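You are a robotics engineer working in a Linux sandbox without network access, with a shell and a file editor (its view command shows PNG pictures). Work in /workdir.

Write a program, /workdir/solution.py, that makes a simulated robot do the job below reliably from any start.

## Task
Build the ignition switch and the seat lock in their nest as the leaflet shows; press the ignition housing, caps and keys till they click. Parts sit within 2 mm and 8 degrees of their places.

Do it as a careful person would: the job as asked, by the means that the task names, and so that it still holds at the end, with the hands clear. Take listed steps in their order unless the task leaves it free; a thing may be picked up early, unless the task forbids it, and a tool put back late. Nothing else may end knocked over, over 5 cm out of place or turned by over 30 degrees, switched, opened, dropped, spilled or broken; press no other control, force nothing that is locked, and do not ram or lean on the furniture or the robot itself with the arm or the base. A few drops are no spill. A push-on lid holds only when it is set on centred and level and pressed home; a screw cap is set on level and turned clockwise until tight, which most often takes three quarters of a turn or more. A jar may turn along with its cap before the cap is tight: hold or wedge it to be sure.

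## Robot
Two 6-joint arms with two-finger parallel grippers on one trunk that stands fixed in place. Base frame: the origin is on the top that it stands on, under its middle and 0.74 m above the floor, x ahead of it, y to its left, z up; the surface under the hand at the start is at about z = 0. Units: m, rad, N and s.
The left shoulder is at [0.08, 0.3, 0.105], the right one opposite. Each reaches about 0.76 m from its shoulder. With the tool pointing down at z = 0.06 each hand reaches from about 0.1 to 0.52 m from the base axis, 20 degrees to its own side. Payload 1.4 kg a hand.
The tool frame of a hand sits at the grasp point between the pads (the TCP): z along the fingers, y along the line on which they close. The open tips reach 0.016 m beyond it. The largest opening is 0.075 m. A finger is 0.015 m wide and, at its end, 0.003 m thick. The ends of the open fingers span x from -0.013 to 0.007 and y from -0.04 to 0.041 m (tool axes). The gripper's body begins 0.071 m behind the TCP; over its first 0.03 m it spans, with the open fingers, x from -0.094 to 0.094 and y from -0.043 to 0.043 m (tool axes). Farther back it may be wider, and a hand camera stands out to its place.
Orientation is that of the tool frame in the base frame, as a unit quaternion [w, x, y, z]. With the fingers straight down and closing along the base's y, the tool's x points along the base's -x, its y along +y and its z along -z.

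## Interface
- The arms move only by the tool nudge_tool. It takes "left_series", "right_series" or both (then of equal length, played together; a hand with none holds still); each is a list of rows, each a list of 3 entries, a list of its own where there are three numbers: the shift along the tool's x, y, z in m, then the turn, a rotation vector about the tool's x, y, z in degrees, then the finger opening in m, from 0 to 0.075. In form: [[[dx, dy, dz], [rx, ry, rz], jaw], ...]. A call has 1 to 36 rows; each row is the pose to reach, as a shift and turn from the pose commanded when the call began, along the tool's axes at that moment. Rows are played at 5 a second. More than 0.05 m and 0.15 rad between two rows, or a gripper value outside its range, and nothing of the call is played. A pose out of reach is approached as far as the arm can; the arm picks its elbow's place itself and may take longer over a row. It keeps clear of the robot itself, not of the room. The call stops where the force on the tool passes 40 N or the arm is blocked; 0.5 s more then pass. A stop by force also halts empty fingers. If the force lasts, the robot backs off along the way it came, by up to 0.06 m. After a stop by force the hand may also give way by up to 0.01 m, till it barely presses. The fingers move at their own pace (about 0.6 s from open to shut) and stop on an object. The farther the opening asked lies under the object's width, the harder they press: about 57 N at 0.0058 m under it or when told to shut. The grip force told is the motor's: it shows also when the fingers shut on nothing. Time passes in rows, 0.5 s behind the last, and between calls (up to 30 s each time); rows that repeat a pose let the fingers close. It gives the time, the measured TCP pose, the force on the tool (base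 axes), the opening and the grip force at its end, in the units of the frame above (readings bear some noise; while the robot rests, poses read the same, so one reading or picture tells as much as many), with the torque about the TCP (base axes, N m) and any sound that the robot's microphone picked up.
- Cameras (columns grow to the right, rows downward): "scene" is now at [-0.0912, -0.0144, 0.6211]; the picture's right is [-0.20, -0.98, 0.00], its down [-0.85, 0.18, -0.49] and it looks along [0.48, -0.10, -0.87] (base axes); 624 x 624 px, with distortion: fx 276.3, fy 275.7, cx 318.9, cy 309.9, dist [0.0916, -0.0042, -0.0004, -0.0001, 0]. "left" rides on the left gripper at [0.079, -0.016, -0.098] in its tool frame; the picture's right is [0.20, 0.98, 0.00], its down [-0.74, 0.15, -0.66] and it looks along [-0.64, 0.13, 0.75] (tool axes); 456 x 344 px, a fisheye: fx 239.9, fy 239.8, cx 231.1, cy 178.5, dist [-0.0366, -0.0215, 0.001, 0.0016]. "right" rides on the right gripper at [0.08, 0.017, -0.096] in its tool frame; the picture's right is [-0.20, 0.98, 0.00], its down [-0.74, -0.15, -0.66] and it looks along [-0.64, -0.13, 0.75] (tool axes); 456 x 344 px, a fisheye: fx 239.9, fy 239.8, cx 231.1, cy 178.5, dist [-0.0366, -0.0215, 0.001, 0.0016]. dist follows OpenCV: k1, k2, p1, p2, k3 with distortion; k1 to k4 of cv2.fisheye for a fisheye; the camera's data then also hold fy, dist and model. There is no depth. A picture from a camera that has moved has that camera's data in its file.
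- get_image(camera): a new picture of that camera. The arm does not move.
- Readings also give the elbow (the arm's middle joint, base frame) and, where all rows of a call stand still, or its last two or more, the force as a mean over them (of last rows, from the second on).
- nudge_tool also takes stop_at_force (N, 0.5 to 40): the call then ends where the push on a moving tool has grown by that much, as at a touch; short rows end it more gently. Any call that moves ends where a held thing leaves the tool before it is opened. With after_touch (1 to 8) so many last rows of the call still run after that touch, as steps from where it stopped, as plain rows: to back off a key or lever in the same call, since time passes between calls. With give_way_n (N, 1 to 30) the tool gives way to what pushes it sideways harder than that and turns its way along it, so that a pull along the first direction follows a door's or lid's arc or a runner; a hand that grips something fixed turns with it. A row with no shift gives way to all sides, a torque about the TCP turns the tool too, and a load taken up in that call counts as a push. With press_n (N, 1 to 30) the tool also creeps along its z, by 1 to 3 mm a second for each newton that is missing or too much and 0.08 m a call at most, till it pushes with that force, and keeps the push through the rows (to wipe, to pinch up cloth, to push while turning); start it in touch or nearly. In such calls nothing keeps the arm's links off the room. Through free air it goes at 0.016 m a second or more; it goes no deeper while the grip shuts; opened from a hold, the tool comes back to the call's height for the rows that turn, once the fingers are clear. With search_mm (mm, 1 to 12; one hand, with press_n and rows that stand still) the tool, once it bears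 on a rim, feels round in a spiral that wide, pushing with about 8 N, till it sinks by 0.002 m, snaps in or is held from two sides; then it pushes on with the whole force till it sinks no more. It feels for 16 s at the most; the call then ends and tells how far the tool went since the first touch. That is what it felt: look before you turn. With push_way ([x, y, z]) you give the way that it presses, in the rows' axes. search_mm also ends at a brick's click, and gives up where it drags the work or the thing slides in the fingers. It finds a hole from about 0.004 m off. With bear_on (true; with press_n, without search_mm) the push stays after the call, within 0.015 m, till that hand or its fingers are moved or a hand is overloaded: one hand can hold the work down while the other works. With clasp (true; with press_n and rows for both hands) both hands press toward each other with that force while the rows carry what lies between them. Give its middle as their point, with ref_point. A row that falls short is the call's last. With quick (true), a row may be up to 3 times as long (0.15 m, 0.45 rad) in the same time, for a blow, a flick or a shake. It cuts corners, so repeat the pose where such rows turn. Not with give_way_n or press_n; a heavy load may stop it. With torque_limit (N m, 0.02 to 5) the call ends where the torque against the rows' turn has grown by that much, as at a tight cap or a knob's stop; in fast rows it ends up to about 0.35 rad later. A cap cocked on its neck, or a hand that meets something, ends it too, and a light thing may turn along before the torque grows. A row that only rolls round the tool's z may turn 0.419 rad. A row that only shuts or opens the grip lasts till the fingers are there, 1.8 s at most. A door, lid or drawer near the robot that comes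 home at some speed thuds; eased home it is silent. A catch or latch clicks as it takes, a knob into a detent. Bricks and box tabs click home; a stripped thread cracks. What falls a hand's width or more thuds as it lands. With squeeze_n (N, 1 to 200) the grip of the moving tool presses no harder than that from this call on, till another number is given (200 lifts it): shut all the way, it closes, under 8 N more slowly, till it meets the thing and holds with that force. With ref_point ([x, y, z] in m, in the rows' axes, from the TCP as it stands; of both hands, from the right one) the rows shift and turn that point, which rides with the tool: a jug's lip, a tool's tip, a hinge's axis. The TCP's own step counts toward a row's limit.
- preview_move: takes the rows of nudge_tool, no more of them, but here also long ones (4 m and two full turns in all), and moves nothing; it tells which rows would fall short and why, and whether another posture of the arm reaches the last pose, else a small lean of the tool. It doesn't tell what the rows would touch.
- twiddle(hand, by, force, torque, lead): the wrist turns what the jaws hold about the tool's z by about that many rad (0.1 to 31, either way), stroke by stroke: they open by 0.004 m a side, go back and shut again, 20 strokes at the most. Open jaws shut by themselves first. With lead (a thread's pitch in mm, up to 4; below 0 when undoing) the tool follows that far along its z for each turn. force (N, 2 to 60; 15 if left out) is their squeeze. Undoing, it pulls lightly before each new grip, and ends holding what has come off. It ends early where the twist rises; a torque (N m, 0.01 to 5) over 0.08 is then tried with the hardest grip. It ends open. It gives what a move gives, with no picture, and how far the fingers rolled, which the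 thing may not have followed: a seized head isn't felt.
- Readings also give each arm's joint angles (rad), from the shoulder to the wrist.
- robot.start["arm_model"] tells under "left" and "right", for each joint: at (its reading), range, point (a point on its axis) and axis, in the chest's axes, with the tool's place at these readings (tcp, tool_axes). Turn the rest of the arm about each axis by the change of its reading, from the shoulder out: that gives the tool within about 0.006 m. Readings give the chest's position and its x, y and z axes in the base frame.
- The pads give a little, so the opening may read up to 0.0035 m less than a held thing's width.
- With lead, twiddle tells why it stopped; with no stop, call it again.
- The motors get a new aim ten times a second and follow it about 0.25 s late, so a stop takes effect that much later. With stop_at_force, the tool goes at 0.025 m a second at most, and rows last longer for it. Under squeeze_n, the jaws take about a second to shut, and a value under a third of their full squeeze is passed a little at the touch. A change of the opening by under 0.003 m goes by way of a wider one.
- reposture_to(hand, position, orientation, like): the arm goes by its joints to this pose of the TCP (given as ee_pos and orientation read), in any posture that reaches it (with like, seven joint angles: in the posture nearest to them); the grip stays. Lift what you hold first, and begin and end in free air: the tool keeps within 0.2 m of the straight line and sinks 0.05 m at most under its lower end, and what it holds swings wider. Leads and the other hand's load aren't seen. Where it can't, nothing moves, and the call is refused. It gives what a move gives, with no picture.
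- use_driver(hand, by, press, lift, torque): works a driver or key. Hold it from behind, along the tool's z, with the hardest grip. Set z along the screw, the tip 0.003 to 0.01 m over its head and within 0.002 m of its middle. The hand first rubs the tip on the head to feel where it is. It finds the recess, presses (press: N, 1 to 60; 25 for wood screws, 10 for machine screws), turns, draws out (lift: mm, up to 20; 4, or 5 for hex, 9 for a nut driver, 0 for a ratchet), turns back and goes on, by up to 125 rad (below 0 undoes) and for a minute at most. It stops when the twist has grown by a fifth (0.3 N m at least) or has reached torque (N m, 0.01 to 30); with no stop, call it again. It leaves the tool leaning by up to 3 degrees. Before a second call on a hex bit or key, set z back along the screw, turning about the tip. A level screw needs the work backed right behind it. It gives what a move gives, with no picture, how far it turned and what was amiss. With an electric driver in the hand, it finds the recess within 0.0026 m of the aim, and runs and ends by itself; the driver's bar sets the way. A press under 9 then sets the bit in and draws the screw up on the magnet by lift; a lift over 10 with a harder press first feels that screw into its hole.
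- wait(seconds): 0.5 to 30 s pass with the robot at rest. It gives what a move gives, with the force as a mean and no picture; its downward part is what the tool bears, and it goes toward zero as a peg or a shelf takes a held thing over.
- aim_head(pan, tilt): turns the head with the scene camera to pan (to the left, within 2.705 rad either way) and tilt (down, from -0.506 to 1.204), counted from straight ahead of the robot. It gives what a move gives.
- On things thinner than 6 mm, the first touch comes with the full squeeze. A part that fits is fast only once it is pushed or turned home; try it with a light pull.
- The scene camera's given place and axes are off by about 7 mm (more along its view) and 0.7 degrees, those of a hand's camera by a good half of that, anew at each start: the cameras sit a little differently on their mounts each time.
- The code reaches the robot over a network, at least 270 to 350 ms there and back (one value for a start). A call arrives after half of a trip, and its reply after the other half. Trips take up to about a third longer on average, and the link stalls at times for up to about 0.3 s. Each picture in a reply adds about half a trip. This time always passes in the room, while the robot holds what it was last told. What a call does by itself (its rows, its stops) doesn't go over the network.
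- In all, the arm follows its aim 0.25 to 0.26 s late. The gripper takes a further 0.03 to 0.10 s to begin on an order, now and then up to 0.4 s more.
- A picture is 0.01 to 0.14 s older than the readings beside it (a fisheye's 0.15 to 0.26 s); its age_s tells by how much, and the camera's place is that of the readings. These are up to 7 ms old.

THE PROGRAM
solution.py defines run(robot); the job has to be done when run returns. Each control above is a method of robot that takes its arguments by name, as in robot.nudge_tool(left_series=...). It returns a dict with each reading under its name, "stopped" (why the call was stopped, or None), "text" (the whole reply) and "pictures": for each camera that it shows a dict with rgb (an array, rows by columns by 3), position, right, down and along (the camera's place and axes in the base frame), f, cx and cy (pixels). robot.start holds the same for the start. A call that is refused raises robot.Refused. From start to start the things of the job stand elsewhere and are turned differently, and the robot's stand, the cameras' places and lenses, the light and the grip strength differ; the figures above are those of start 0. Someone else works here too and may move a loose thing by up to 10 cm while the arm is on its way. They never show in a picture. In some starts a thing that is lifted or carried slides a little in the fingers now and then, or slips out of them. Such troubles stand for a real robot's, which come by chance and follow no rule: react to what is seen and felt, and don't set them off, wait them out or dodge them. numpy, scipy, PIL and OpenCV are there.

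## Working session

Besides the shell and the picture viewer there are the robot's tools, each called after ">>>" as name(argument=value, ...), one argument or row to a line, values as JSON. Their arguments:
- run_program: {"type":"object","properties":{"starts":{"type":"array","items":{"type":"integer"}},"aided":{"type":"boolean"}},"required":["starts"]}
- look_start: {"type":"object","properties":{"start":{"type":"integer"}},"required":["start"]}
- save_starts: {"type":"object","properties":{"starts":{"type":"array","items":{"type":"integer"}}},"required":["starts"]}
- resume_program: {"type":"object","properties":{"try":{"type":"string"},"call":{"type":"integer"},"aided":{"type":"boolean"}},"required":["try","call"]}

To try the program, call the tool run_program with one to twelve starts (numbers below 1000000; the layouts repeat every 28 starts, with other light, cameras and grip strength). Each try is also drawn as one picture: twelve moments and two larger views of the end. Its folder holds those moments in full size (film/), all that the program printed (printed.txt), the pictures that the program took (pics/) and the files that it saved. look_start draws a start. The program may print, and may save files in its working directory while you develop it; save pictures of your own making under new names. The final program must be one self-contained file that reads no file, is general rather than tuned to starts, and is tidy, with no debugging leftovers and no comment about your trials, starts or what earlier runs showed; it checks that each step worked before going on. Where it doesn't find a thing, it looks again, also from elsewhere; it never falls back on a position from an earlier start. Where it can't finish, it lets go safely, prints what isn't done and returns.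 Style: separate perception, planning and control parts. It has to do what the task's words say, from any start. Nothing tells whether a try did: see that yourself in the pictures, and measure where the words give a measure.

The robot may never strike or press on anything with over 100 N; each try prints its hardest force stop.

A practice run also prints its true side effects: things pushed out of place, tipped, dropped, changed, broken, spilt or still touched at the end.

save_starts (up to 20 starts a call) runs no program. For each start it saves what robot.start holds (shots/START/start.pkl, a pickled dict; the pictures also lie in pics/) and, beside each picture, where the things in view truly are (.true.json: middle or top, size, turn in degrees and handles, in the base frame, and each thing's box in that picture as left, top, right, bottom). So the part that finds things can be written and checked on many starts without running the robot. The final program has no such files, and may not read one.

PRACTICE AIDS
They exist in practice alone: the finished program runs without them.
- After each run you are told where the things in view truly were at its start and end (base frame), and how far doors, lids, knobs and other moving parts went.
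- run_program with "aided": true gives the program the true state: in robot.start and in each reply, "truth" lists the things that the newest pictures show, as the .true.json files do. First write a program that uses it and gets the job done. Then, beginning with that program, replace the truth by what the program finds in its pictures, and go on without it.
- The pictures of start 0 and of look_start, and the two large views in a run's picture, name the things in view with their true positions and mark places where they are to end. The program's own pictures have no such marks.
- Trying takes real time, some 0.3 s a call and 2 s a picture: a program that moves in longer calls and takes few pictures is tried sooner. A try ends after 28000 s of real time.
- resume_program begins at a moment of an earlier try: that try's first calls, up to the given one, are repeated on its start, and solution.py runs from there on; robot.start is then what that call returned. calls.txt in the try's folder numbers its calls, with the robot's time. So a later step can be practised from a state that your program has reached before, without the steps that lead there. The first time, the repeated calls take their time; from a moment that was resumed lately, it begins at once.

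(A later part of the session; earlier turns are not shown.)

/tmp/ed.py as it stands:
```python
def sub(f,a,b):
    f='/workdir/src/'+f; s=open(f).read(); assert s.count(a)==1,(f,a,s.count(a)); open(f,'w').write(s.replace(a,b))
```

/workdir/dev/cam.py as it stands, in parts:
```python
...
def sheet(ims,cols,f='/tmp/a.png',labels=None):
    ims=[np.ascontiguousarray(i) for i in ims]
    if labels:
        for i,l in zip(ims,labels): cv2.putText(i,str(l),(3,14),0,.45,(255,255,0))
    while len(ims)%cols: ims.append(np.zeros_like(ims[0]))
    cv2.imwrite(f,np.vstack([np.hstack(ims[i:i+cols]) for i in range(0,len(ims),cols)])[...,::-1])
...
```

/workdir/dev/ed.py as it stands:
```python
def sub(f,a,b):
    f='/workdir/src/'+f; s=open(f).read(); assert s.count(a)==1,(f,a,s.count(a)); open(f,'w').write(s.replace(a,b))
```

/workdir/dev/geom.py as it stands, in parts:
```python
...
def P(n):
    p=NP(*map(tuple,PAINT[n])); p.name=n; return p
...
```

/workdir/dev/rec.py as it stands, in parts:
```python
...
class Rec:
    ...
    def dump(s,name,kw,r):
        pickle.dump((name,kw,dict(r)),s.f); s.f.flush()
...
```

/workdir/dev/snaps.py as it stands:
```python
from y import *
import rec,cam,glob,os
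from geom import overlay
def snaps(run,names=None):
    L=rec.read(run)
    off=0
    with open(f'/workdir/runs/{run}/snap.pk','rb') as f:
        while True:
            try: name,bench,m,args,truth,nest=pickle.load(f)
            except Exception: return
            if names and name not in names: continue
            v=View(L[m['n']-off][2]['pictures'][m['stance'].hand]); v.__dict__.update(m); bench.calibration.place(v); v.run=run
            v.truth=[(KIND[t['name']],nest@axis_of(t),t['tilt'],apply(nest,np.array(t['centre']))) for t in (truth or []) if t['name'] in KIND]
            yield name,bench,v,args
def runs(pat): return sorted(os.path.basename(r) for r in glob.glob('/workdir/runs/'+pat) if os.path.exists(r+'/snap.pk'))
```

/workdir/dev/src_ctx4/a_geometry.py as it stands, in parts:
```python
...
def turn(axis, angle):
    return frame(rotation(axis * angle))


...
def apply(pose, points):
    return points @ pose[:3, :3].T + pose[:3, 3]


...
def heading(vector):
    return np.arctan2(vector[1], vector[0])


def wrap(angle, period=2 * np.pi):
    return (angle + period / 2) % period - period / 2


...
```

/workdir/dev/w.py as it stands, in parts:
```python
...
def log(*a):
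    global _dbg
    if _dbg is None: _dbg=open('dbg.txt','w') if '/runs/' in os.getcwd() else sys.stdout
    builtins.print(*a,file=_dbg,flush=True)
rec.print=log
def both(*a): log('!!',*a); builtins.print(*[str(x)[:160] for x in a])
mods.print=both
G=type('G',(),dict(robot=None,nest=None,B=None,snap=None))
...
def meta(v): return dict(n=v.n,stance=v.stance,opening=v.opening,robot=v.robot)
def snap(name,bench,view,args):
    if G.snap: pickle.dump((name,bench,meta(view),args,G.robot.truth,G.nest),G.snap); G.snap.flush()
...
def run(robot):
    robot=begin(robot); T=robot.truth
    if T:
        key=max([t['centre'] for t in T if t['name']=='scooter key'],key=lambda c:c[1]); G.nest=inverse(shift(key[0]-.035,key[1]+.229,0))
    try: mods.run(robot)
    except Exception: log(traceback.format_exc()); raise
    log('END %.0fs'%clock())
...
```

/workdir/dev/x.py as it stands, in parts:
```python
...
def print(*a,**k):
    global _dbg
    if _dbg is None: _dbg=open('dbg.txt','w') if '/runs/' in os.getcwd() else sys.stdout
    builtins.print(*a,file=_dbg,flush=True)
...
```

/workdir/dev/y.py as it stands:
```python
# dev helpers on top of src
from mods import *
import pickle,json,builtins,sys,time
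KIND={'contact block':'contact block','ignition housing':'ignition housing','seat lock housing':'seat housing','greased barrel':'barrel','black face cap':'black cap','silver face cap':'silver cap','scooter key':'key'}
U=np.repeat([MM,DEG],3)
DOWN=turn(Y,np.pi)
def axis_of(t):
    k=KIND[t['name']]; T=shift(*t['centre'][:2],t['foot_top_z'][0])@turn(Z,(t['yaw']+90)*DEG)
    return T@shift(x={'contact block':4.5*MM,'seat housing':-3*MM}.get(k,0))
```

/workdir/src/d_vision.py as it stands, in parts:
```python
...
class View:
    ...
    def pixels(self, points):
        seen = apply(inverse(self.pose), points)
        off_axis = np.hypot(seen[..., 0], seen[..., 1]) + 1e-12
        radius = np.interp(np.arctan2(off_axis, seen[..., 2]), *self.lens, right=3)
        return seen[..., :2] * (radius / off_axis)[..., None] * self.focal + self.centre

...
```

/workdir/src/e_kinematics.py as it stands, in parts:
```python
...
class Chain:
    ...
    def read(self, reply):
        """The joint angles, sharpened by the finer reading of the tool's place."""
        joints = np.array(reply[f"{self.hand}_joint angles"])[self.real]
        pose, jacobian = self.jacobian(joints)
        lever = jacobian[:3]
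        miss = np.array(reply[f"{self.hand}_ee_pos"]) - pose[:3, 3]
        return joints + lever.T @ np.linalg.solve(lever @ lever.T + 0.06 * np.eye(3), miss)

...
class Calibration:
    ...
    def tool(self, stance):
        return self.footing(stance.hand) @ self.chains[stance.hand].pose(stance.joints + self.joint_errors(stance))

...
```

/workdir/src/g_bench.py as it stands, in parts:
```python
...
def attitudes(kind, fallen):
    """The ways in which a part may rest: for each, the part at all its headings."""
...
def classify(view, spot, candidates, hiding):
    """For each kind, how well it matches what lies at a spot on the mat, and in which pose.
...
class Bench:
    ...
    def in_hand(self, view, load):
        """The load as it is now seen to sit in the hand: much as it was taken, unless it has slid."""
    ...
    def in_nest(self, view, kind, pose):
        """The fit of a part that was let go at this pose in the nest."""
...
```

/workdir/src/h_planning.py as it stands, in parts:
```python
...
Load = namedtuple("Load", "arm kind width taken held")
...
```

>>> run_program(
  starts=[0,12,20,16,21,23,14,17,19,26,27,9],
  aided=true,
)

```text
start 0: the program crashed; ended at 196 s after 64 calls; force stops 0; side effects: sc block is still touched; picture: runs/014_start0/film.png
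truly, at the start (base frame, m): contact block middle [0.387, -0.18, 0.01], turned 18.0 degrees; seat lock housing middle [0.256, -0.431, 0.015], turned -177.0 degrees; greased barrel middle [0.188, 0.0, 0.017], turned 46.0 degrees; greased barrel middle [0.369, -0.058, 0.017], turned 121.0 degrees; ignition housing middle [0.177, 0.218, 0.015], turned -167.0 degrees; black face cap middle [0.34, 0.027, 0.008], turned 103.0 degrees; silver face cap middle [0.324, -0.226, 0.008], turned 14.0 degrees; scooter key middle [0.333, -0.331, 0.031], turned -90.0 degrees; scooter key middle [0.333, -0.373, 0.031], turned -90.0 degrees; stock carton middle [0.65, 0.38, 0.045], turned -84.0 degrees; leaflet middle [0.585, -0.039, 0.133], turned -90.0 degrees; stock carton middle [0.66, -0.57, 0.045], turned -94.0 degrees
truly, at the end (base frame, m): contact block middle [0.39, -0.179, 0.048], turned 17.0 degrees; seat lock housing middle [0.256, -0.431, 0.015], turned -177.0 degrees; greased barrel middle [0.188, 0.0, 0.017], turned 46.0 degrees; greased barrel middle [0.369, -0.058, 0.017], turned 121.0 degrees; ignition housing middle [0.177, 0.218, 0.015], turned -167.0 degrees; black face cap middle [0.34, 0.027, 0.008], turned 103.0 degrees; silver face cap middle [0.324, -0.226, 0.008], turned 14.0 degrees; scooter key middle [0.333, -0.331, 0.031], turned -90.0 degrees; scooter key middle [0.333, -0.373, 0.031], turned -90.0 degrees; leaflet middle [0.585, -0.039, 0.133], turned -90.0 degrees; stock carton middle [0.65, 0.38, 0.045], turned -84.0 degrees
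Traceback (most recent call last):
  File "/workdir/dev/w.py", line 77, in run
    try: mods.run(robot)
         ~~~~~~~~^^^^^^^
  File "/workdir/src/j_job.py", line 306, in run
    builder.build(steps[0])
    ~~~~~~~~~~~~~^^^^^^^^^^
  File "/workdir/dev/w.py", line 29, in g
    r=f(s,*a,**k)
  File "/workdir/src/j_job.py", line 285, in build
    self.pick(step)
    ~~~~~~~~~^^^^^^
  File "/workdir/src/j_job.py", line 177, in pick
    self.watch_load()
    ~~~~~~~~~~~~~~~^^
  File "/workdir/dev/w.py", line 29, in g
    r=f(s,*a,**k)
  File "/workdir/src/j_job.py", line 193, in watch_load
    self.load = self.bench.in_hand(view, self.load)
                ~~~~~~~~~~~~~~~~~~^^^^^^^^^^^^^^^^^
  File "/workdir/dev/w.py", line 29, in g
    r=f(s,*a,**k)
  File "/workdir/dev/w.py", line 28, in g
    if before: before(s,*a,**k)
               ~~~~~~^^^^^^^^^^
  File "/workdir/dev/w.py", line 35, in <lambda>
    for nm in ('examine','pinpoint','in_hand','in_nest','look_round'): wrapm(Bench,nm,before=lambda s,v,*a,nm=nm:snap(nm,s,v,a))
                                                                                                                 ~~~~^^^^^^^^^^
  File "/workdir/dev/w.py", line 24, in snap
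    if G.snap: pickle.dump((name,bench,meta(view),args,G.robot.truth,G.nest),G.snap); G.snap.flush()
               ~~~~~~~~~~~^^^^^^^^^^^^^^^^^^^^^^^^^^^^^^^^^^^^^^^^^^^^^^^^^^^^^^^^^^
TypeError: cannot pickle 'BufferedWriter' instances

start 12: the program crashed; ended at 217 s after 60 calls; force stops 0; side effects: sc block is still touched; picture: runs/014_start12/film.png
truly, at the start (base frame, m): contact block middle [0.375, 0.131, 0.01], turned 23.0 degrees; seat lock housing middle [0.325, -0.094, 0.015], turned 77.0 degrees; greased barrel middle [0.239, 0.157, 0.017], turned 16.0 degrees; greased barrel middle [0.186, -0.007, 0.017], turned -149.0 degrees; ignition housing middle [0.304, 0.356, 0.015], turned 20.0 degrees; black face cap middle [0.39, 0.053, 0.008], turned -100.0 degrees; silver face cap middle [0.276, -0.164, 0.008], turned -76.0 degrees; scooter key middle [0.283, -0.231, 0.031], turned -90.0 degrees; scooter key middle [0.283, -0.273, 0.031], turned -90.0 degrees; stock carton middle [0.6, 0.48, 0.045], turned -84.0 degrees; stock carton middle [0.61, -0.47, 0.045], turned -94.0 degrees; leaflet middle [0.558, 0.031, 0.133], turned -95.0 degrees
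truly, at the end (base frame, m): contact block middle [0.375, 0.132, 0.049], turned 24.0 degrees; seat lock housing middle [0.325, -0.094, 0.015], turned 77.0 degrees; greased barrel middle [0.239, 0.157, 0.017], turned 16.0 degrees; greased barrel middle [0.186, -0.007, 0.017], turned -149.0 degrees; ignition housing middle [0.304, 0.356, 0.015], turned 20.0 degrees; black face cap middle [0.39, 0.053, 0.008], turned -100.0 degrees; silver face cap middle [0.276, -0.164, 0.008], turned -76.0 degrees; scooter key middle [0.283, -0.231, 0.031], turned -90.0 degrees; scooter key middle [0.283, -0.273, 0.031], turned -90.0 degrees; leaflet middle [0.558, 0.031, 0.133], turned -95.0 degrees; stock carton middle [0.6, 0.48, 0.045], turned -84.0 degrees; stock carton middle [0.61, -0.47, 0.045], turned -94.0 degrees
Traceback (most recent call last):
  File "/workdir/dev/w.py", line 77, in run
    try: mods.run(robot)
         ~~~~~~~~^^^^^^^
  File "/workdir/src/j_job.py", line 306, in run
    builder.build(steps[0])
    ~~~~~~~~~~~~~^^^^^^^^^^
  File "/workdir/dev/w.py", line 29, in g
    r=f(s,*a,**k)
  File "/workdir/src/j_job.py", line 285, in build
    self.pick(step)
    ~~~~~~~~~^^^^^^
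  File "/workdir/src/j_job.py", line 177, in pick
    self.watch_load()
    ~~~~~~~~~~~~~~~^^
  File "/workdir/dev/w.py", line 29, in g
    r=f(s,*a,**k)
  File "/workdir/src/j_job.py", line 193, in watch_load
    self.load = self.bench.in_hand(view, self.load)
                ~~~~~~~~~~~~~~~~~~^^^^^^^^^^^^^^^^^
  File "/workdir/dev/w.py", line 29, in g
    r=f(s,*a,**k)
  File "/workdir/dev/w.py", line 28, in g
    if before: before(s,*a,**k)
               ~~~~~~^^^^^^^^^^
  File "/workdir/dev/w.py", line 35, in <lambda>
    for nm in ('examine','pinpoint','in_hand','in_nest','look_round'): wrapm(Bench,nm,before=lambda s,v,*a,nm=nm:snap(nm,s,v,a))
                                                                                                                 ~~~~^^^^^^^^^^
  File "/workdir/dev/w.py", line 24, in snap
    if G.snap: pickle.dump((name,bench,meta(view),args,G.robot.truth,G.nest),G.snap); G.snap.flush()
               ~~~~~~~~~~~^^^^^^^^^^^^^^^^^^^^^^^^^^^^^^^^^^^^^^^^^^^^^^^^^^^^^^^^^^
TypeError: cannot pickle 'BufferedWriter' instances

start 20: the program crashed; ended at 141 s after 45 calls; force stops 0; side effects: sc block is still touched; picture: runs/014_start20/film.png
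truly, at the start (base frame, m): contact block middle [0.434, 0.081, 0.01], turned -146.0 degrees; seat lock housing middle [0.286, 0.115, 0.015], turned -78.0 degrees; greased barrel middle [0.401, -0.095, 0.017], turned 180.0 degrees; greased barrel middle [0.19, -0.046, 0.017], turned -47.0 degrees; ignition housing middle [0.193, 0.203, 0.015], turned -111.0 degrees; black face cap middle [0.369, -0.205, 0.008], turned -16.0 degrees; silver face cap middle [0.208, -0.098, 0.008], turned -45.0 degrees; scooter key middle [0.333, -0.281, 0.031], turned -90.0 degrees; scooter key middle [0.333, -0.323, 0.031], turned -90.0 degrees; leaflet middle [0.572, -0.184, 0.133], turned -86.0 degrees; stock carton middle [0.65, 0.43, 0.045], turned -84.0 degrees; stock carton middle [0.66, -0.52, 0.045], turned -94.0 degrees
truly, at the end (base frame, m): contact block middle [0.434, 0.081, 0.047], turned -146.0 degrees; seat lock housing middle [0.286, 0.115, 0.015], turned -78.0 degrees; greased barrel middle [0.401, -0.095, 0.017], turned 180.0 degrees; greased barrel middle [0.19, -0.046, 0.017], turned -47.0 degrees; ignition housing middle [0.193, 0.203, 0.015], turned -111.0 degrees; black face cap middle [0.369, -0.205, 0.008], turned -16.0 degrees; silver face cap middle [0.208, -0.098, 0.008], turned -45.0 degrees; scooter key middle [0.333, -0.281, 0.031], turned -90.0 degrees; scooter key middle [0.333, -0.323, 0.031], turned -90.0 degrees; leaflet middle [0.572, -0.184, 0.133], turned -86.0 degrees; stock carton middle [0.65, 0.43, 0.045], turned -84.0 degrees
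Traceback (most recent call last):
  File "/workdir/dev/w.py", line 77, in run
    try: mods.run(robot)
         ~~~~~~~~^^^^^^^
  File "/workdir/src/j_job.py", line 306, in run
    builder.build(steps[0])
    ~~~~~~~~~~~~~^^^^^^^^^^
  File "/workdir/dev/w.py", line 29, in g
    r=f(s,*a,**k)
  File "/workdir/src/j_job.py", line 285, in build
    self.pick(step)
    ~~~~~~~~~^^^^^^
  File "/workdir/src/j_job.py", line 177, in pick
    self.watch_load()
    ~~~~~~~~~~~~~~~^^
  File "/workdir/dev/w.py", line 29, in g
    r=f(s,*a,**k)
  File "/workdir/src/j_job.py", line 193, in watch_load
    self.load = self.bench.in_hand(view, self.load)
                ~~~~~~~~~~~~~~~~~~^^^^^^^^^^^^^^^^^
  File "/workdir/dev/w.py", line 29, in g
    r=f(s,*a,**k)
  File "/workdir/dev/w.py", line 28, in g
    if before: before(s,*a,**k)
               ~~~~~~^^^^^^^^^^
  File "/workdir/dev/w.py", line 35, in <lambda>
    for nm in ('examine','pinpoint','in_hand','in_nest','look_round'): wrapm(Bench,nm,before=lambda s,v,*a,nm=nm:snap(nm,s,v,a))
                                                                                                                 ~~~~^^^^^^^^^^
  File "/workdir/dev/w.py", line 24, in snap
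    if G.snap: pickle.dump((name,bench,meta(view),args,G.robot.truth,G.nest),G.snap); G.snap.flush()
               ~~~~~~~~~~~^^^^^^^^^^^^^^^^^^^^^^^^^^^^^^^^^^^^^^^^^^^^^^^^^^^^^^^^^^
TypeError: cannot pickle 'BufferedWriter' instances

start 16: the program crashed; ended at 168 s after 47 calls; force stops 0; side effects: sc block is still touched; picture: runs/014_start16/film.png
truly, at the start (base frame, m): contact block middle [0.157, -0.261, 0.01], turned -11.0 degrees; seat lock housing middle [0.269, -0.345, 0.015], turned 90.0 degrees; greased barrel middle [0.223, 0.117, 0.017], turned -29.0 degrees; greased barrel middle [0.175, -0.077, 0.017], turned 157.0 degrees; ignition housing middle [0.089, 0.093, 0.015], turned -93.0 degrees; black face cap middle [0.16, 0.236, 0.008], turned -115.0 degrees; silver face cap middle [0.195, 0.023, 0.008], turned 166.0 degrees; scooter key middle [0.333, -0.281, 0.031], turned -90.0 degrees; scooter key middle [0.333, -0.323, 0.031], turned -90.0 degrees; stock carton middle [0.65, 0.43, 0.045], turned -84.0 degrees; leaflet middle [0.525, 0.013, 0.133], turned -88.0 degrees; stock carton middle [0.66, -0.52, 0.045], turned -94.0 degrees
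truly, at the end (base frame, m): contact block middle [0.158, -0.263, 0.054], turned -12.0 degrees; seat lock housing middle [0.269, -0.345, 0.015], turned 90.0 degrees; greased barrel middle [0.175, -0.077, 0.017], turned 157.0 degrees; ignition housing middle [0.089, 0.093, 0.015], turned -93.0 degrees; silver face cap middle [0.195, 0.023, 0.008], turned 166.0 degrees; scooter key middle [0.333, -0.281, 0.031], turned -90.0 degrees; scooter key middle [0.333, -0.323, 0.031], turned -90.0 degrees; leaflet middle [0.525, 0.013, 0.133], turned -88.0 degrees
Traceback (most recent call last):
  File "/workdir/dev/w.py", line 77, in run
    try: mods.run(robot)
         ~~~~~~~~^^^^^^^
  File "/workdir/src/j_job.py", line 306, in run
    builder.build(steps[0])
    ~~~~~~~~~~~~~^^^^^^^^^^
  File "/workdir/dev/w.py", line 29, in g
    r=f(s,*a,**k)
  File "/workdir/src/j_job.py", line 285, in build
    self.pick(step)
    ~~~~~~~~~^^^^^^
  File "/workdir/src/j_job.py", line 177, in pick
    self.watch_load()
    ~~~~~~~~~~~~~~~^^
  File "/workdir/dev/w.py", line 29, in g
    r=f(s,*a,**k)
  File "/workdir/src/j_job.py", line 193, in watch_load
    self.load = self.bench.in_hand(view, self.load)
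                ~~~~~~~~~~~~~~~~~~^^^^^^^^^^^^^^^^^
  File "/workdir/dev/w.py", line 29, in g
    r=f(s,*a,**k)
  File "/workdir/dev/w.py", line 28, in g
    if before: before(s,*a,**k)
               ~~~~~~^^^^^^^^^^
  File "/workdir/dev/w.py", line 35, in <lambda>
    for nm in ('examine','pinpoint','in_hand','in_nest','look_round'): wrapm(Bench,nm,before=lambda s,v,*a,nm=nm:snap(nm,s,v,a))
                                                                                                                 ~~~~^^^^^^^^^^
  File "/workdir/dev/w.py", line 24, in snap
    if G.snap: pickle.dump((name,bench,meta(view),args,G.robot.truth,G.nest),G.snap); G.snap.flush()
               ~~~~~~~~~~~^^^^^^^^^^^^^^^^^^^^^^^^^^^^^^^^^^^^^^^^^^^^^^^^^^^^^^^^^^
TypeError: cannot pickle 'BufferedWriter' instances

start 21: the program crashed; ended at 165 s after 51 calls; force stops 0; side effects: sc block is still touched; picture: runs/014_start21/film.png
truly, at the start (base frame, m): contact block middle [0.459, 0.298, 0.01], turned -102.0 degrees; seat lock housing middle [0.228, -0.179, 0.015], turned 178.0 degrees; greased barrel middle [0.529, 0.143, 0.017], turned 173.0 degrees; greased barrel middle [0.239, 0.211, 0.017], turned 71.0 degrees; ignition housing middle [0.11, 0.118, 0.015], turned 105.0 degrees; black face cap middle [0.42, 0.046, 0.008], turned -72.0 degrees; silver face cap middle [0.276, 0.083, 0.008], turned -94.0 degrees; scooter key middle [0.333, -0.281, 0.031], turned -90.0 degrees; scooter key middle [0.333, -0.323, 0.031], turned -90.0 degrees; leaflet middle [0.578, -0.101, 0.133], turned -87.0 degrees; stock carton middle [0.65, 0.43, 0.045], turned -84.0 degrees; stock carton middle [0.66, -0.52, 0.045], turned -94.0 degrees
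truly, at the end (base frame, m): contact block middle [0.459, 0.298, 0.048], turned -102.0 degrees; seat lock housing middle [0.228, -0.179, 0.015], turned 178.0 degrees; greased barrel middle [0.529, 0.143, 0.017], turned 173.0 degrees; greased barrel middle [0.239, 0.211, 0.017], turned 71.0 degrees; ignition housing middle [0.11, 0.118, 0.015], turned 105.0 degrees; black face cap middle [0.42, 0.046, 0.008], turned -72.0 degrees; silver face cap middle [0.19, 0.104, 0.008], turned -76.0 degrees; scooter key middle [0.333, -0.281, 0.031], turned -90.0 degrees; scooter key middle [0.333, -0.323, 0.031], turned -90.0 degrees; stock carton middle [0.65, 0.43, 0.045], turned -84.0 degrees; leaflet middle [0.578, -0.101, 0.133], turned -87.0 degrees
Traceback (most recent call last):
  File "/workdir/dev/w.py", line 77, in run
    try: mods.run(robot)
         ~~~~~~~~^^^^^^^
  File "/workdir/src/j_job.py", line 306, in run
    builder.build(steps[0])
    ~~~~~~~~~~~~~^^^^^^^^^^
  File "/workdir/dev/w.py", line 29, in g
    r=f(s,*a,**k)
  File "/workdir/src/j_job.py", line 285, in build
    self.pick(step)
    ~~~~~~~~~^^^^^^
  File "/workdir/src/j_job.py", line 177, in pick
    self.watch_load()
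    ~~~~~~~~~~~~~~~^^
  File "/workdir/dev/w.py", line 29, in g
    r=f(s,*a,**k)
  File "/workdir/src/j_job.py", line 193, in watch_load
    self.load = self.bench.in_hand(view, self.load)
                ~~~~~~~~~~~~~~~~~~^^^^^^^^^^^^^^^^^
  File "/workdir/dev/w.py", line 29, in g
    r=f(s,*a,**k)
  File "/workdir/dev/w.py", line 28, in g
    if before: before(s,*a,**k)
               ~~~~~~^^^^^^^^^^
  File "/workdir/dev/w.py", line 35, in <lambda>
    for nm in ('examine','pinpoint','in_hand','in_nest','look_round'): wrapm(Bench,nm,before=lambda s,v,*a,nm=nm:snap(nm,s,v,a))
                                                                                                                 ~~~~^^^^^^^^^^
  File "/workdir/dev/w.py", line 24, in snap
    if G.snap: pickle.dump((name,bench,meta(view),args,G.robot.truth,G.nest),G.snap); G.snap.flush()
               ~~~~~~~~~~~^^^^^^^^^^^^^^^^^^^^^^^^^^^^^^^^^^^^^^^^^^^^^^^^^^^^^^^^^^
TypeError: cannot pickle 'BufferedWriter' instances

start 23: the program crashed; ended at 159 s after 53 calls; force stops 0; side effects: sc block is still touched; picture: runs/014_start23/film.png
truly, at the start (base frame, m): contact block middle [0.321, 0.177, 0.01], turned 29.0 degrees; seat lock housing middle [0.274, -0.167, 0.015], turned -74.0 degrees; greased barrel middle [0.222, 0.204, 0.017], turned 83.0 degrees; greased barrel middle [0.228, -0.034, 0.017], turned 150.0 degrees; ignition housing middle [0.426, 0.302, 0.015], turned -129.0 degrees; black face cap middle [0.096, -0.027, 0.008], turned -101.0 degrees; silver face cap middle [0.386, 0.017, 0.008], turned 41.0 degrees; scooter key middle [0.333, -0.231, 0.031], turned -90.0 degrees; scooter key middle [0.333, -0.273, 0.031], turned -90.0 degrees; leaflet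 middle [0.591, 0.062, 0.133], turned -85.0 degrees; stock carton middle [0.65, 0.48, 0.045], turned -84.0 degrees; stock carton middle [0.66, -0.47, 0.045], turned -94.0 degrees
truly, at the end (base frame, m): contact block middle [0.322, 0.177, 0.05], turned 29.0 degrees; seat lock housing middle [0.274, -0.167, 0.015], turned -74.0 degrees; greased barrel middle [0.222, 0.204, 0.017], turned 83.0 degrees; greased barrel middle [0.228, -0.034, 0.017], turned 150.0 degrees; ignition housing middle [0.426, 0.302, 0.015], turned -129.0 degrees; black face cap middle [0.096, -0.027, 0.008], turned -101.0 degrees; silver face cap middle [0.386, 0.017, 0.008], turned 41.0 degrees; scooter key middle [0.333, -0.231, 0.031], turned -90.0 degrees; scooter key middle [0.333, -0.273, 0.031], turned -90.0 degrees; leaflet middle [0.591, 0.062, 0.133], turned -85.0 degrees; stock carton middle [0.65, 0.48, 0.045], turned -84.0 degrees
Traceback (most recent call last):
  File "/workdir/dev/w.py", line 77, in run
    try: mods.run(robot)
         ~~~~~~~~^^^^^^^
  File "/workdir/src/j_job.py", line 306, in run
    builder.build(steps[0])
    ~~~~~~~~~~~~~^^^^^^^^^^
  File "/workdir/dev/w.py", line 29, in g
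    r=f(s,*a,**k)
  File "/workdir/src/j_job.py", line 285, in build
    self.pick(step)
    ~~~~~~~~~^^^^^^
  File "/workdir/src/j_job.py", line 177, in pick
    self.watch_load()
    ~~~~~~~~~~~~~~~^^
  File "/workdir/dev/w.py", line 29, in g
    r=f(s,*a,**k)
  File "/workdir/src/j_job.py", line 193, in watch_load
    self.load = self.bench.in_hand(view, self.load)
                ~~~~~~~~~~~~~~~~~~^^^^^^^^^^^^^^^^^
  File "/workdir/dev/w.py", line 29, in g
    r=f(s,*a,**k)
  File "/workdir/dev/w.py", line 28, in g
    if before: before(s,*a,**k)
               ~~~~~~^^^^^^^^^^
  File "/workdir/dev/w.py", line 35, in <lambda>
    for nm in ('examine','pinpoint','in_hand','in_nest','look_round'): wrapm(Bench,nm,before=lambda s,v,*a,nm=nm:snap(nm,s,v,a))
                                                                                                                 ~~~~^^^^^^^^^^
  File "/workdir/dev/w.py", line 24, in snap
    if G.snap: pickle.dump((name,bench,meta(view),args,G.robot.truth,G.nest),G.snap); G.snap.flush()
               ~~~~~~~~~~~^^^^^^^^^^^^^^^^^^^^^^^^^^^^^^^^^^^^^^^^^^^^^^^^^^^^^^^^^^
TypeError: cannot pickle 'BufferedWriter' instances

start 14: the program crashed; ended at 148 s after 47 calls; force stops 0; side effects: sc block is still touched; picture: runs/014_start14/film.png
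truly, at the start (base frame, m): contact block middle [0.169, 0.018, 0.01], turned -46.0 degrees; seat lock housing middle [0.333, 0.245, 0.015], turned -136.0 degrees; greased barrel middle [0.397, 0.467, 0.017], turned -2.0 degrees; greased barrel middle [0.208, 0.263, 0.017], turned 176.0 degrees; ignition housing middle [0.289, 0.366, 0.015], turned -63.0 degrees; black face cap middle [0.413, 0.134, 0.008], turned 164.0 degrees; silver face cap middle [0.212, -0.168, 0.008], turned -20.0 degrees; scooter key middle [0.333, -0.131, 0.031], turned -90.0 degrees; scooter key middle [0.333, -0.173, 0.031], turned -90.0 degrees; leaflet middle [0.557, 0.164, 0.133], turned -94.0 degrees; stock carton middle [0.66, -0.37, 0.045], turned -94.0 degrees; stock carton middle [0.65, 0.58, 0.045], turned -84.0 degrees
truly, at the end (base frame, m): contact block middle [0.172, 0.017, 0.05], turned -47.0 degrees; seat lock housing middle [0.333, 0.245, 0.015], turned -136.0 degrees; greased barrel middle [0.208, 0.263, 0.017], turned 176.0 degrees; black face cap middle [0.413, 0.134, 0.008], turned 164.0 degrees; silver face cap middle [0.212, -0.168, 0.008], turned -20.0 degrees; scooter key middle [0.333, -0.131, 0.031], turned -90.0 degrees; scooter key middle [0.333, -0.173, 0.031], turned -90.0 degrees; leaflet middle [0.557, 0.164, 0.133], turned -94.0 degrees; stock carton middle [0.66, -0.37, 0.045], turned -94.0 degrees
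Traceback (most recent call last):
  File "/workdir/dev/w.py", line 77, in run
    try: mods.run(robot)
         ~~~~~~~~^^^^^^^
  File "/workdir/src/j_job.py", line 306, in run
    builder.build(steps[0])
    ~~~~~~~~~~~~~^^^^^^^^^^
  File "/workdir/dev/w.py", line 29, in g
    r=f(s,*a,**k)
  File "/workdir/src/j_job.py", line 285, in build
    self.pick(step)
    ~~~~~~~~~^^^^^^
  File "/workdir/src/j_job.py", line 177, in pick
    self.watch_load()
    ~~~~~~~~~~~~~~~^^
  File "/workdir/dev/w.py", line 29, in g
    r=f(s,*a,**k)
  File "/workdir/src/j_job.py", line 193, in watch_load
    self.load = self.bench.in_hand(view, self.load)
                ~~~~~~~~~~~~~~~~~~^^^^^^^^^^^^^^^^^
  File "/workdir/dev/w.py", line 29, in g
    r=f(s,*a,**k)
  File "/workdir/dev/w.py", line 28, in g
    if before: before(s,*a,**k)
               ~~~~~~^^^^^^^^^^
  File "/workdir/dev/w.py", line 35, in <lambda>
    for nm in ('examine','pinpoint','in_hand','in_nest','look_round'): wrapm(Bench,nm,before=lambda s,v,*a,nm=nm:snap(nm,s,v,a))
                                                                                                                 ~~~~^^^^^^^^^^
  File "/workdir/dev/w.py", line 24, in snap
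    if G.snap: pickle.dump((name,bench,meta(view),args,G.robot.truth,G.nest),G.snap); G.snap.flush()
               ~~~~~~~~~~~^^^^^^^^^^^^^^^^^^^^^^^^^^^^^^^^^^^^^^^^^^^^^^^^^^^^^^^^^^
TypeError: cannot pickle 'BufferedWriter' instances

start 17: the program crashed; ended at 194 s after 52 calls; force stops 0; side effects: sc block is still touched; picture: runs/014_start17/film.png
truly, at the start (base frame, m): contact block middle [0.167, 0.099, 0.01], turned 179.0 degrees; seat lock housing middle [0.417, 0.016, 0.015], turned 133.0 degrees; greased barrel middle [0.307, 0.208, 0.017], turned 17.0 degrees; greased barrel middle [0.306, 0.135, 0.017], turned -66.0 degrees; ignition housing middle [0.26, 0.387, 0.015], turned -89.0 degrees; black face cap middle [0.181, -0.038, 0.008], turned -26.0 degrees; silver face cap middle [0.159, -0.228, 0.008], turned -141.0 degrees; scooter key middle [0.333, -0.231, 0.031], turned -90.0 degrees; scooter key middle [0.333, -0.273, 0.031], turned -90.0 degrees; leaflet middle [0.582, 0.09, 0.133], turned -88.0 degrees; stock carton middle [0.65, 0.48, 0.045], turned -84.0 degrees; stock carton middle [0.66, -0.47, 0.045], turned -94.0 degrees
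truly, at the end (base frame, m): contact block middle [0.166, 0.099, 0.047], turned 179.0 degrees; seat lock housing middle [0.417, 0.016, 0.015], turned 133.0 degrees; greased barrel middle [0.307, 0.208, 0.017], turned 17.0 degrees; ignition housing middle [0.26, 0.387, 0.015], turned -89.0 degrees; black face cap middle [0.181, -0.038, 0.008], turned -26.0 degrees; silver face cap middle [0.159, -0.228, 0.008], turned -141.0 degrees; scooter key middle [0.333, -0.231, 0.031], turned -90.0 degrees; scooter key middle [0.333, -0.273, 0.031], turned -90.0 degrees; leaflet middle [0.582, 0.09, 0.133], turned -88.0 degrees
Traceback (most recent call last):
  File "/workdir/dev/w.py", line 77, in run
    try: mods.run(robot)
         ~~~~~~~~^^^^^^^
  File "/workdir/src/j_job.py", line 306, in run
    builder.build(steps[0])
    ~~~~~~~~~~~~~^^^^^^^^^^
  File "/workdir/dev/w.py", line 29, in g
    r=f(s,*a,**k)
  File "/workdir/src/j_job.py", line 285, in build
    self.pick(step)
    ~~~~~~~~~^^^^^^
  File "/workdir/src/j_job.py", line 177, in pick
    self.watch_load()
    ~~~~~~~~~~~~~~~^^
  File "/workdir/dev/w.py", line 29, in g
    r=f(s,*a,**k)
  File "/workdir/src/j_job.py", line 193, in watch_load
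    self.load = self.bench.in_hand(view, self.load)
                ~~~~~~~~~~~~~~~~~~^^^^^^^^^^^^^^^^^
  File "/workdir/dev/w.py", line 29, in g
    r=f(s,*a,**k)
  File "/workdir/dev/w.py", line 28, in g
    if before: before(s,*a,**k)
               ~~~~~~^^^^^^^^^^
  File "/workdir/dev/w.py", line 35, in <lambda>
    for nm in ('examine','pinpoint','in_hand','in_nest','look_round'): wrapm(Bench,nm,before=lambda s,v,*a,nm=nm:snap(nm,s,v,a))
                                                                                                                 ~~~~^^^^^^^^^^
  File "/workdir/dev/w.py", line 24, in snap
    if G.snap: pickle.dump((name,bench,meta(view),args,G.robot.truth,G.nest),G.snap); G.snap.flush()
               ~~~~~~~~~~~^^^^^^^^^^^^^^^^^^^^^^^^^^^^^^^^^^^^^^^^^^^^^^^^^^^^^^^^^^
TypeError: cannot pickle 'BufferedWriter' instances

start 19: the program crashed; ended at 138 s after 47 calls; force stops 0; side effects: sc block is still touched; picture: runs/014_start19/film.png
truly, at the start (base frame, m): contact block middle [0.213, 0.036, 0.01], turned 105.0 degrees; seat lock housing middle [0.409, 0.089, 0.015], turned -110.0 degrees; greased barrel middle [0.317, 0.475, 0.017], turned 171.0 degrees; ignition housing middle [0.206, 0.201, 0.015], turned 102.0 degrees; black face cap middle [0.15, 0.176, 0.008], turned -34.0 degrees; silver face cap middle [0.165, -0.179, 0.008], turned -94.0 degrees; scooter key middle [0.333, -0.081, 0.031], turned -90.0 degrees; scooter key middle [0.333, -0.123, 0.031], turned -90.0 degrees; leaflet middle [0.569, 0.169, 0.133], turned -90.0 degrees; stock carton middle [0.66, -0.32, 0.045], turned -94.0 degrees; stock carton middle [0.65, 0.63, 0.045], turned -84.0 degrees
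truly, at the end (base frame, m): contact block middle [0.213, 0.035, 0.049], turned 105.0 degrees; seat lock housing middle [0.409, 0.089, 0.015], turned -110.0 degrees; ignition housing middle [0.206, 0.201, 0.015], turned 102.0 degrees; black face cap middle [0.15, 0.176, 0.008], turned -34.0 degrees; silver face cap middle [0.165, -0.179, 0.008], turned -94.0 degrees; scooter key middle [0.333, -0.081, 0.031], turned -90.0 degrees; scooter key middle [0.333, -0.123, 0.031], turned -90.0 degrees; leaflet middle [0.569, 0.169, 0.133], turned -90.0 degrees; stock carton middle [0.66, -0.32, 0.045], turned -94.0 degrees
Traceback (most recent call last):
  File "/workdir/dev/w.py", line 77, in run
    try: mods.run(robot)
         ~~~~~~~~^^^^^^^
  File "/workdir/src/j_job.py", line 306, in run
    builder.build(steps[0])
    ~~~~~~~~~~~~~^^^^^^^^^^
  File "/workdir/dev/w.py", line 29, in g
    r=f(s,*a,**k)
  File "/workdir/src/j_job.py", line 285, in build
    self.pick(step)
    ~~~~~~~~~^^^^^^
  File "/workdir/src/j_job.py", line 177, in pick
    self.watch_load()
    ~~~~~~~~~~~~~~~^^
  File "/workdir/dev/w.py", line 29, in g
    r=f(s,*a,**k)
  File "/workdir/src/j_job.py", line 193, in watch_load
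    self.load = self.bench.in_hand(view, self.load)
                ~~~~~~~~~~~~~~~~~~^^^^^^^^^^^^^^^^^
  File "/workdir/dev/w.py", line 29, in g
    r=f(s,*a,**k)
  File "/workdir/dev/w.py", line 28, in g
    if before: before(s,*a,**k)
               ~~~~~~^^^^^^^^^^
  File "/workdir/dev/w.py", line 35, in <lambda>
    for nm in ('examine','pinpoint','in_hand','in_nest','look_round'): wrapm(Bench,nm,before=lambda s,v,*a,nm=nm:snap(nm,s,v,a))
                                                                                                                 ~~~~^^^^^^^^^^
  File "/workdir/dev/w.py", line 24, in snap
    if G.snap: pickle.dump((name,bench,meta(view),args,G.robot.truth,G.nest),G.snap); G.snap.flush()
               ~~~~~~~~~~~^^^^^^^^^^^^^^^^^^^^^^^^^^^^^^^^^^^^^^^^^^^^^^^^^^^^^^^^^^
TypeError: cannot pickle 'BufferedWriter' instances

start 26: the program crashed; ended at 174 s after 52 calls; force stops 0; side effects: sc block is still touched; picture: runs/014_start26/film.png
truly, at the start (base frame, m): contact block middle [0.367, 0.039, 0.01], turned 170.0 degrees; seat lock housing middle [0.115, -0.155, 0.015], turned -71.0 degrees; greased barrel middle [0.327, 0.21, 0.017], turned -67.0 degrees; greased barrel middle [0.132, 0.227, 0.017], turned -150.0 degrees; ignition housing middle [0.43, -0.008, 0.015], turned -62.0 degrees; black face cap middle [0.26, 0.151, 0.008], turned -41.0 degrees; silver face cap middle [0.19, -0.093, 0.008], turned -8.0 degrees; scooter key middle [0.333, -0.231, 0.031], turned -90.0 degrees; scooter key middle [0.333, -0.273, 0.031], turned -90.0 degrees; leaflet middle [0.585, -0.04, 0.133], turned -92.0 degrees; stock carton middle [0.66, -0.47, 0.045], turned -94.0 degrees; stock carton middle [0.65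, 0.48, 0.045], turned -84.0 degrees
truly, at the end (base frame, m): contact block middle [0.368, 0.038, 0.055], turned 170.0 degrees; seat lock housing middle [0.115, -0.155, 0.015], turned -71.0 degrees; greased barrel middle [0.327, 0.21, 0.017], turned -67.0 degrees; greased barrel middle [0.132, 0.227, 0.017], turned -150.0 degrees; ignition housing middle [0.43, -0.008, 0.015], turned -62.0 degrees; black face cap middle [0.26, 0.151, 0.008], turned -41.0 degrees; silver face cap middle [0.19, -0.093, 0.008], turned -8.0 degrees; scooter key middle [0.333, -0.231, 0.031], turned -90.0 degrees; scooter key middle [0.333, -0.273, 0.031], turned -90.0 degrees; leaflet middle [0.585, -0.04, 0.133], turned -92.0 degrees
Traceback (most recent call last):
  File "/workdir/dev/w.py", line 77, in run
    try: mods.run(robot)
         ~~~~~~~~^^^^^^^
  File "/workdir/src/j_job.py", line 306, in run
    builder.build(steps[0])
    ~~~~~~~~~~~~~^^^^^^^^^^
  File "/workdir/dev/w.py", line 29, in g
    r=f(s,*a,**k)
  File "/workdir/src/j_job.py", line 285, in build
    self.pick(step)
    ~~~~~~~~~^^^^^^
  File "/workdir/src/j_job.py", line 177, in pick
    self.watch_load()
    ~~~~~~~~~~~~~~~^^
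  File "/workdir/dev/w.py", line 29, in g
    r=f(s,*a,**k)
  File "/workdir/src/j_job.py", line 193, in watch_load
    self.load = self.bench.in_hand(view, self.load)
                ~~~~~~~~~~~~~~~~~~^^^^^^^^^^^^^^^^^
  File "/workdir/dev/w.py", line 29, in g
    r=f(s,*a,**k)
  File "/workdir/dev/w.py", line 28, in g
    if before: before(s,*a,**k)
               ~~~~~~^^^^^^^^^^
  File "/workdir/dev/w.py", line 35, in <lambda>
    for nm in ('examine','pinpoint','in_hand','in_nest','look_round'): wrapm(Bench,nm,before=lambda s,v,*a,nm=nm:snap(nm,s,v,a))
                                                                                                                 ~~~~^^^^^^^^^^
  File "/workdir/dev/w.py", line 24, in snap
    if G.snap: pickle.dump((name,bench,meta(view),args,G.robot.truth,G.nest),G.snap); G.snap.flush()
               ~~~~~~~~~~~^^^^^^^^^^^^^^^^^^^^^^^^^^^^^^^^^^^^^^^^^^^^^^^^^^^^^^^^^^
TypeError: cannot pickle 'BufferedWriter' instances

start 27: the program crashed; ended at 205 s after 55 calls; force stops 0; side effects: sc block is still touched; picture: runs/014_start27/film.png
truly, at the start (base frame, m): contact block middle [0.448, 0.425, 0.01], turned -98.0 degrees; seat lock housing middle [0.339, -0.098, 0.015], turned 83.0 degrees; greased barrel middle [0.477, 0.316, 0.017], turned 26.0 degrees; greased barrel middle [0.256, 0.223, 0.017], turned -71.0 degrees; ignition housing middle [0.193, 0.147, 0.015], turned 148.0 degrees; black face cap middle [0.36, 0.198, 0.008], turned -9.0 degrees; silver face cap middle [0.172, -0.232, 0.008], turned -157.0 degrees; scooter key middle [0.333, -0.181, 0.031], turned -90.0 degrees; scooter key middle [0.333, -0.223, 0.031], turned -90.0 degrees; leaflet middle [0.559, 0.068, 0.133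], turned -82.0 degrees; stock carton middle [0.66, -0.42, 0.045], turned -94.0 degrees; stock carton middle [0.65, 0.53, 0.045], turned -84.0 degrees
truly, at the end (base frame, m): contact block middle [0.447, 0.425, 0.047], turned -97.0 degrees; seat lock housing middle [0.339, -0.098, 0.015], turned 83.0 degrees; greased barrel middle [0.477, 0.316, 0.017], turned 26.0 degrees; greased barrel middle [0.256, 0.223, 0.017], turned -71.0 degrees; ignition housing middle [0.193, 0.147, 0.015], turned 148.0 degrees; black face cap middle [0.36, 0.198, 0.008], turned -9.0 degrees; silver face cap middle [0.172, -0.232, 0.008], turned -157.0 degrees; scooter key middle [0.333, -0.181, 0.031], turned -90.0 degrees; scooter key middle [0.333, -0.223, 0.031], turned -90.0 degrees; stock carton middle [0.65, 0.53, 0.045], turned -84.0 degrees; leaflet middle [0.559, 0.068, 0.133], turned -82.0 degrees; stock carton middle [0.66, -0.42, 0.045], turned -94.0 degrees
Traceback (most recent call last):
  File "/workdir/dev/w.py", line 77, in run
    try: mods.run(robot)
         ~~~~~~~~^^^^^^^
  File "/workdir/src/j_job.py", line 306, in run
    builder.build(steps[0])
    ~~~~~~~~~~~~~^^^^^^^^^^
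  File "/workdir/dev/w.py", line 29, in g
    r=f(s,*a,**k)
  File "/workdir/src/j_job.py", line 285, in build
    self.pick(step)
    ~~~~~~~~~^^^^^^
  File "/workdir/src/j_job.py", line 177, in pick
    self.watch_load()
    ~~~~~~~~~~~~~~~^^
  File "/workdir/dev/w.py", line 29, in g
    r=f(s,*a,**k)
  File "/workdir/src/j_job.py", line 193, in watch_load
    self.load = self.bench.in_hand(view, self.load)
                ~~~~~~~~~~~~~~~~~~^^^^^^^^^^^^^^^^^
  File "/workdir/dev/w.py", line 29, in g
    r=f(s,*a,**k)
  File "/workdir/dev/w.py", line 28, in g
    if before: before(s,*a,**k)
               ~~~~~~^^^^^^^^^^
  File "/workdir/dev/w.py", line 35, in <lambda>
    for nm in ('examine','pinpoint','in_hand','in_nest','look_round'): wrapm(Bench,nm,before=lambda s,v,*a,nm=nm:snap(nm,s,v,a))
                                                                                                                 ~~~~^^^^^^^^^^
  File "/workdir/dev/w.py", line 24, in snap
    if G.snap: pickle.dump((name,bench,meta(view),args,G.robot.truth,G.nest),G.snap); G.snap.flush()
               ~~~~~~~~~~~^^^^^^^^^^^^^^^^^^^^^^^^^^^^^^^^^^^^^^^^^^^^^^^^^^^^^^^^^^
TypeError: cannot pickle 'BufferedWriter' instances

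start 9: the program crashed; ended at 164 s after 46 calls; force stops 0; side effects: sc block is still touched; picture: runs/014_start9/film.png
truly, at the start (base frame, m): contact block middle [0.453, 0.252, 0.01], turned 166.0 degrees; seat lock housing middle [0.165, 0.203, 0.015], turned 93.0 degrees; greased barrel middle [0.409, 0.116, 0.017], turned 126.0 degrees; greased barrel middle [0.35, 0.168, 0.017], turned -167.0 degrees; ignition housing middle [0.197, 0.074, 0.015], turned -143.0 degrees; black face cap middle [0.168, -0.01, 0.008], turned 40.0 degrees; silver face cap middle [0.287, -0.147, 0.008], turned -174.0 degrees; scooter key middle [0.333, -0.231, 0.031], turned -90.0 degrees; scooter key middle [0.333, -0.273, 0.031], turned -90.0 degrees; stock carton middle [0.65, 0.48, 0.045], turned -84.0 degrees; stock carton middle [0.66, -0.47, 0.045], turned -94.0 degrees; leaflet middle [0.616, 0.001, 0.133], turned -90.0 degrees
truly, at the end (base frame, m): contact block middle [0.454, 0.252, 0.049], turned 167.0 degrees; seat lock housing middle [0.165, 0.203, 0.015], turned 93.0 degrees; greased barrel middle [0.409, 0.116, 0.017], turned 126.0 degrees; greased barrel middle [0.35, 0.168, 0.017], turned -167.0 degrees; ignition housing middle [0.197, 0.074, 0.015], turned -143.0 degrees; black face cap middle [0.168, -0.01, 0.008], turned 40.0 degrees; silver face cap middle [0.287, -0.147, 0.008], turned -174.0 degrees; scooter key middle [0.333, -0.231, 0.031], turned -90.0 degrees; scooter key middle [0.333, -0.273, 0.031], turned -90.0 degrees; leaflet middle [0.616, 0.001, 0.133], turned -90.0 degrees; stock carton middle [0.65, 0.48, 0.045], turned -84.0 degrees
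/workdir/src/h_planning.py:140: RuntimeWarning: invalid value encountered in power
  cost += 3 * (1 + poses[:, 2, 2]) ** 0.75 + 20 * poses[:, 2, 1] ** 2
Traceback (most recent call last):
  File "/workdir/dev/w.py", line 77, in run
    try: mods.run(robot)
         ~~~~~~~~^^^^^^^
  File "/workdir/src/j_job.py", line 306, in run
    builder.build(steps[0])
    ~~~~~~~~~~~~~^^^^^^^^^^
  File "/workdir/dev/w.py", line 29, in g
    r=f(s,*a,**k)
  File "/workdir/src/j_job.py", line 285, in build
    self.pick(step)
    ~~~~~~~~~^^^^^^
  File "/workdir/src/j_job.py", line 177, in pick
    self.watch_load()
    ~~~~~~~~~~~~~~~^^
  File "/workdir/dev/w.py", line 29, in g
    r=f(s,*a,**k)
  File "/workdir/src/j_job.py", line 193, in watch_load
    self.load = self.bench.in_hand(view, self.load)
                ~~~~~~~~~~~~~~~~~~^^^^^^^^^^^^^^^^^
  File "/workdir/dev/w.py", line 29, in g
    r=f(s,*a,**k)
  File "/workdir/dev/w.py", line 28, in g
    if before: before(s,*a,**k)
               ~~~~~~^^^^^^^^^^
  File "/workdir/dev/w.py", line 35, in <lambda>
    for nm in ('examine','pinpoint','in_hand','in_nest','look_round'): wrapm(Bench,nm,before=lambda s,v,*a,nm=nm:snap(nm,s,v,a))
                                                                                                                 ~~~~^^^^^^^^^^
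  File "/workdir/dev/w.py", line 24, in snap
    if G.snap: pickle.dump((name,bench,meta(view),args,G.robot.truth,G.nest),G.snap); G.snap.flush()
               ~~~~~~~~~~~^^^^^^^^^^^^^^^^^^^^^^^^^^^^^^^^^^^^^^^^^^^^^^^^^^^^^^^^^^
TypeError: cannot pickle 'BufferedWriter' instances
```

```bash
cd /workdir/dev; export OMP_NUM_THREADS=1; python - <<'E'
from ed import sub
sub('h_planning.py','3 * (1 + poses[:, 2, 2]) ** 0.75','3 * np.abs(1 + poses[:, 2, 2]) ** 0.75')
s=open('w.py').read()
s=s.replace("    if G.snap: pickle.dump((name,bench,meta(view),args,G.robot.truth,G.nest),G.snap); G.snap.flush()",
"    args=[a._replace(arm=None) if isinstance(a,Load) else a for a in args]\n    if G.snap: G.snap.write(pickle.dumps((name,bench,meta(view),args,G.robot.truth,G.nest))); G.snap.flush()")
s=s.replace("""        if before: before(s,*a,**k)
        r=f(s,*a,**k)
        if after: after(r,s,*a,**k)
""","""        try: before and before(s,*a,**k)
        except Exception as e: log('HOOK',name,repr(e))
        r=f(s,*a,**k)
        try: after and after(r,s,*a,**k)
        except Exception as e: log('HOOK',name,repr(e))
""")
s=s.replace("except Exception: log(traceback.format_exc()); raise","except Exception as e: log(traceback.format_exc()); builtins.print('CRASH',repr(e)[:100])")
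s=s.replace("def both(*a): log('!!',*a); builtins.print(*[str(x)[:160] for x in a])","def both(*a): log('!!',*a)")
open('w.py','w').write(s)
E
cat > q3.py <<'E'
# smoke test of in_hand / in_nest / pinpoint with the new signatures on run 012
from snaps import *
for name,b,v,a in snaps('012_start4',['in_hand','in_nest']):
    if name=='in_hand':
        k,h=a[0],a[1]; r=b.in_hand(v,Load(None,k,0,h,h)); P=v.tool@r.held
    else: k=a[0]; P=b.in_nest(v,k,a[1]).pose
    _,T,tilt,c=min([t for t in v.truth if t[0]==k],key=lambda t:np.linalg.norm(t[3]-P[:3,3]))
    if name=='in_nest' or k=='barrel': print(name[3:],v.n,k[:6],((apply(P,SHAPES[k].middle)-c)/MM).round(1),'%.0f'%(wrap(heading(P[:,0])-heading(T[:,0]),2*np.pi/SYMMETRY[k])/DEG),end=' | ')
E
python q3.py 2>&1 | tail -5; cat ../runs/014*/dbg.txt | grep -c BLANK; cat ../runs/014*/dbg.txt | grep "IS \|!!" | cut -c1-140
```

```text
nest 107 contac [ 0.1 -0.2 -0.6] 0 | nest 132 igniti [ 0.4  0.1 -0.5] -0 | nest 152 seat h [ 0.1 -0.1  0.2] -0 | hand 164 barrel [ 0.1 -0.9 -0.4] -5 | hand 166 barrel [-0.4 -1.6 -1.1] 37 | hand 170 barrel [ 0.7 -1.3 -1.1] 22 | hand 174 barrel [ 0.9 -0.6 -0. ] -17 | hand 176 barrel [ 0.9 -0.1 -1. ] -19 | nest 181 barrel [ 0.5 -0.6  4.2] 7 | hand 196 barrel [2.3 3.8 2.5] -7 | hand 198 barrel [1.3 0.1 0.4] 3 | hand 202 barrel [ 0.9 -0.6 -0.7] -0 | hand 206 barrel [ 1.5 -0.4 -1.8] -4 | hand 210 barrel [ 2.1 -0.6 -1.5] -2 | hand 214 barrel [ 1.3 -0.5 -1.3] -1 | nest 219 barrel [-0.2 -0.2  0.4] 1 | nest 249 black  [0.1 0.  0.7] -7 | nest 271 silver [ 0.3 -0.6  2.6] -0 | nest 298 key [ 0.6  0.3 -1.1] 1 | nest 319 key [ 0.6 -0.1  0.5] 4 | 25
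  examine #43 [ 68. 360.] d 257 silver 0.47 black  0.42 seat h 0.37 {IS ignition housing err [13.6 36.9 -7.1] yaw -5 tilt 0/0}
```

```bash
cd /workdir/dev; export OMP_NUM_THREADS=1; cat > q4.py <<'E'
from snaps import *
ims=[];lab=[]
def top(v,P,h=34,r=9,n=150):
    g=np.linspace(-r,r,n)*MM; pts=np.dstack([*np.meshgrid(g,g),np.full((n,n),h*MM)])
    return cam.gam(np.clip(cv2.remap(v.rgb,v.pixels(apply(P,pts)).astype(np.float32),None,cv2.INTER_CUBIC),0,255),.7)
for run in runs('012_start4')+runs('014*'):
  for name,b,v,a in snaps(run,['in_hand','in_nest','examine']):
    if name=='in_hand' and a[0]=='barrel': P=v.tool@b.in_hand(v,Load(None,'barrel',0,a[1],a[1])).held
    elif name=='in_nest' and a[0]=='barrel': P=b.in_nest(v,a[0],a[1]).pose
    elif name=='examine':
        T=[t for t in v.truth if t[0]=='barrel' and np.linalg.norm(t[3][:2]-a[0])<.02]
        if not T: continue
        m=classify(v,a[0],[('barrel',attitudes('barrel',False)[0])],v.fingers)
        if not m: continue
        P=m['barrel'].pose
    else: continue
    T=min([t for t in v.truth if t[0]=='barrel'],key=lambda t:np.linalg.norm(t[3]-P[:3,3]))[1]
    e=wrap(heading(P[:,0])-heading(T[:,0]),np.pi); ims.append(top(v,P@turn(Z,-e))); lab.append('%s%d %.0f'%(name[3],v.n,e/DEG))
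cam.sheet(ims,10,labels=lab)
E
python q4.py
```

```text
(no output)
```

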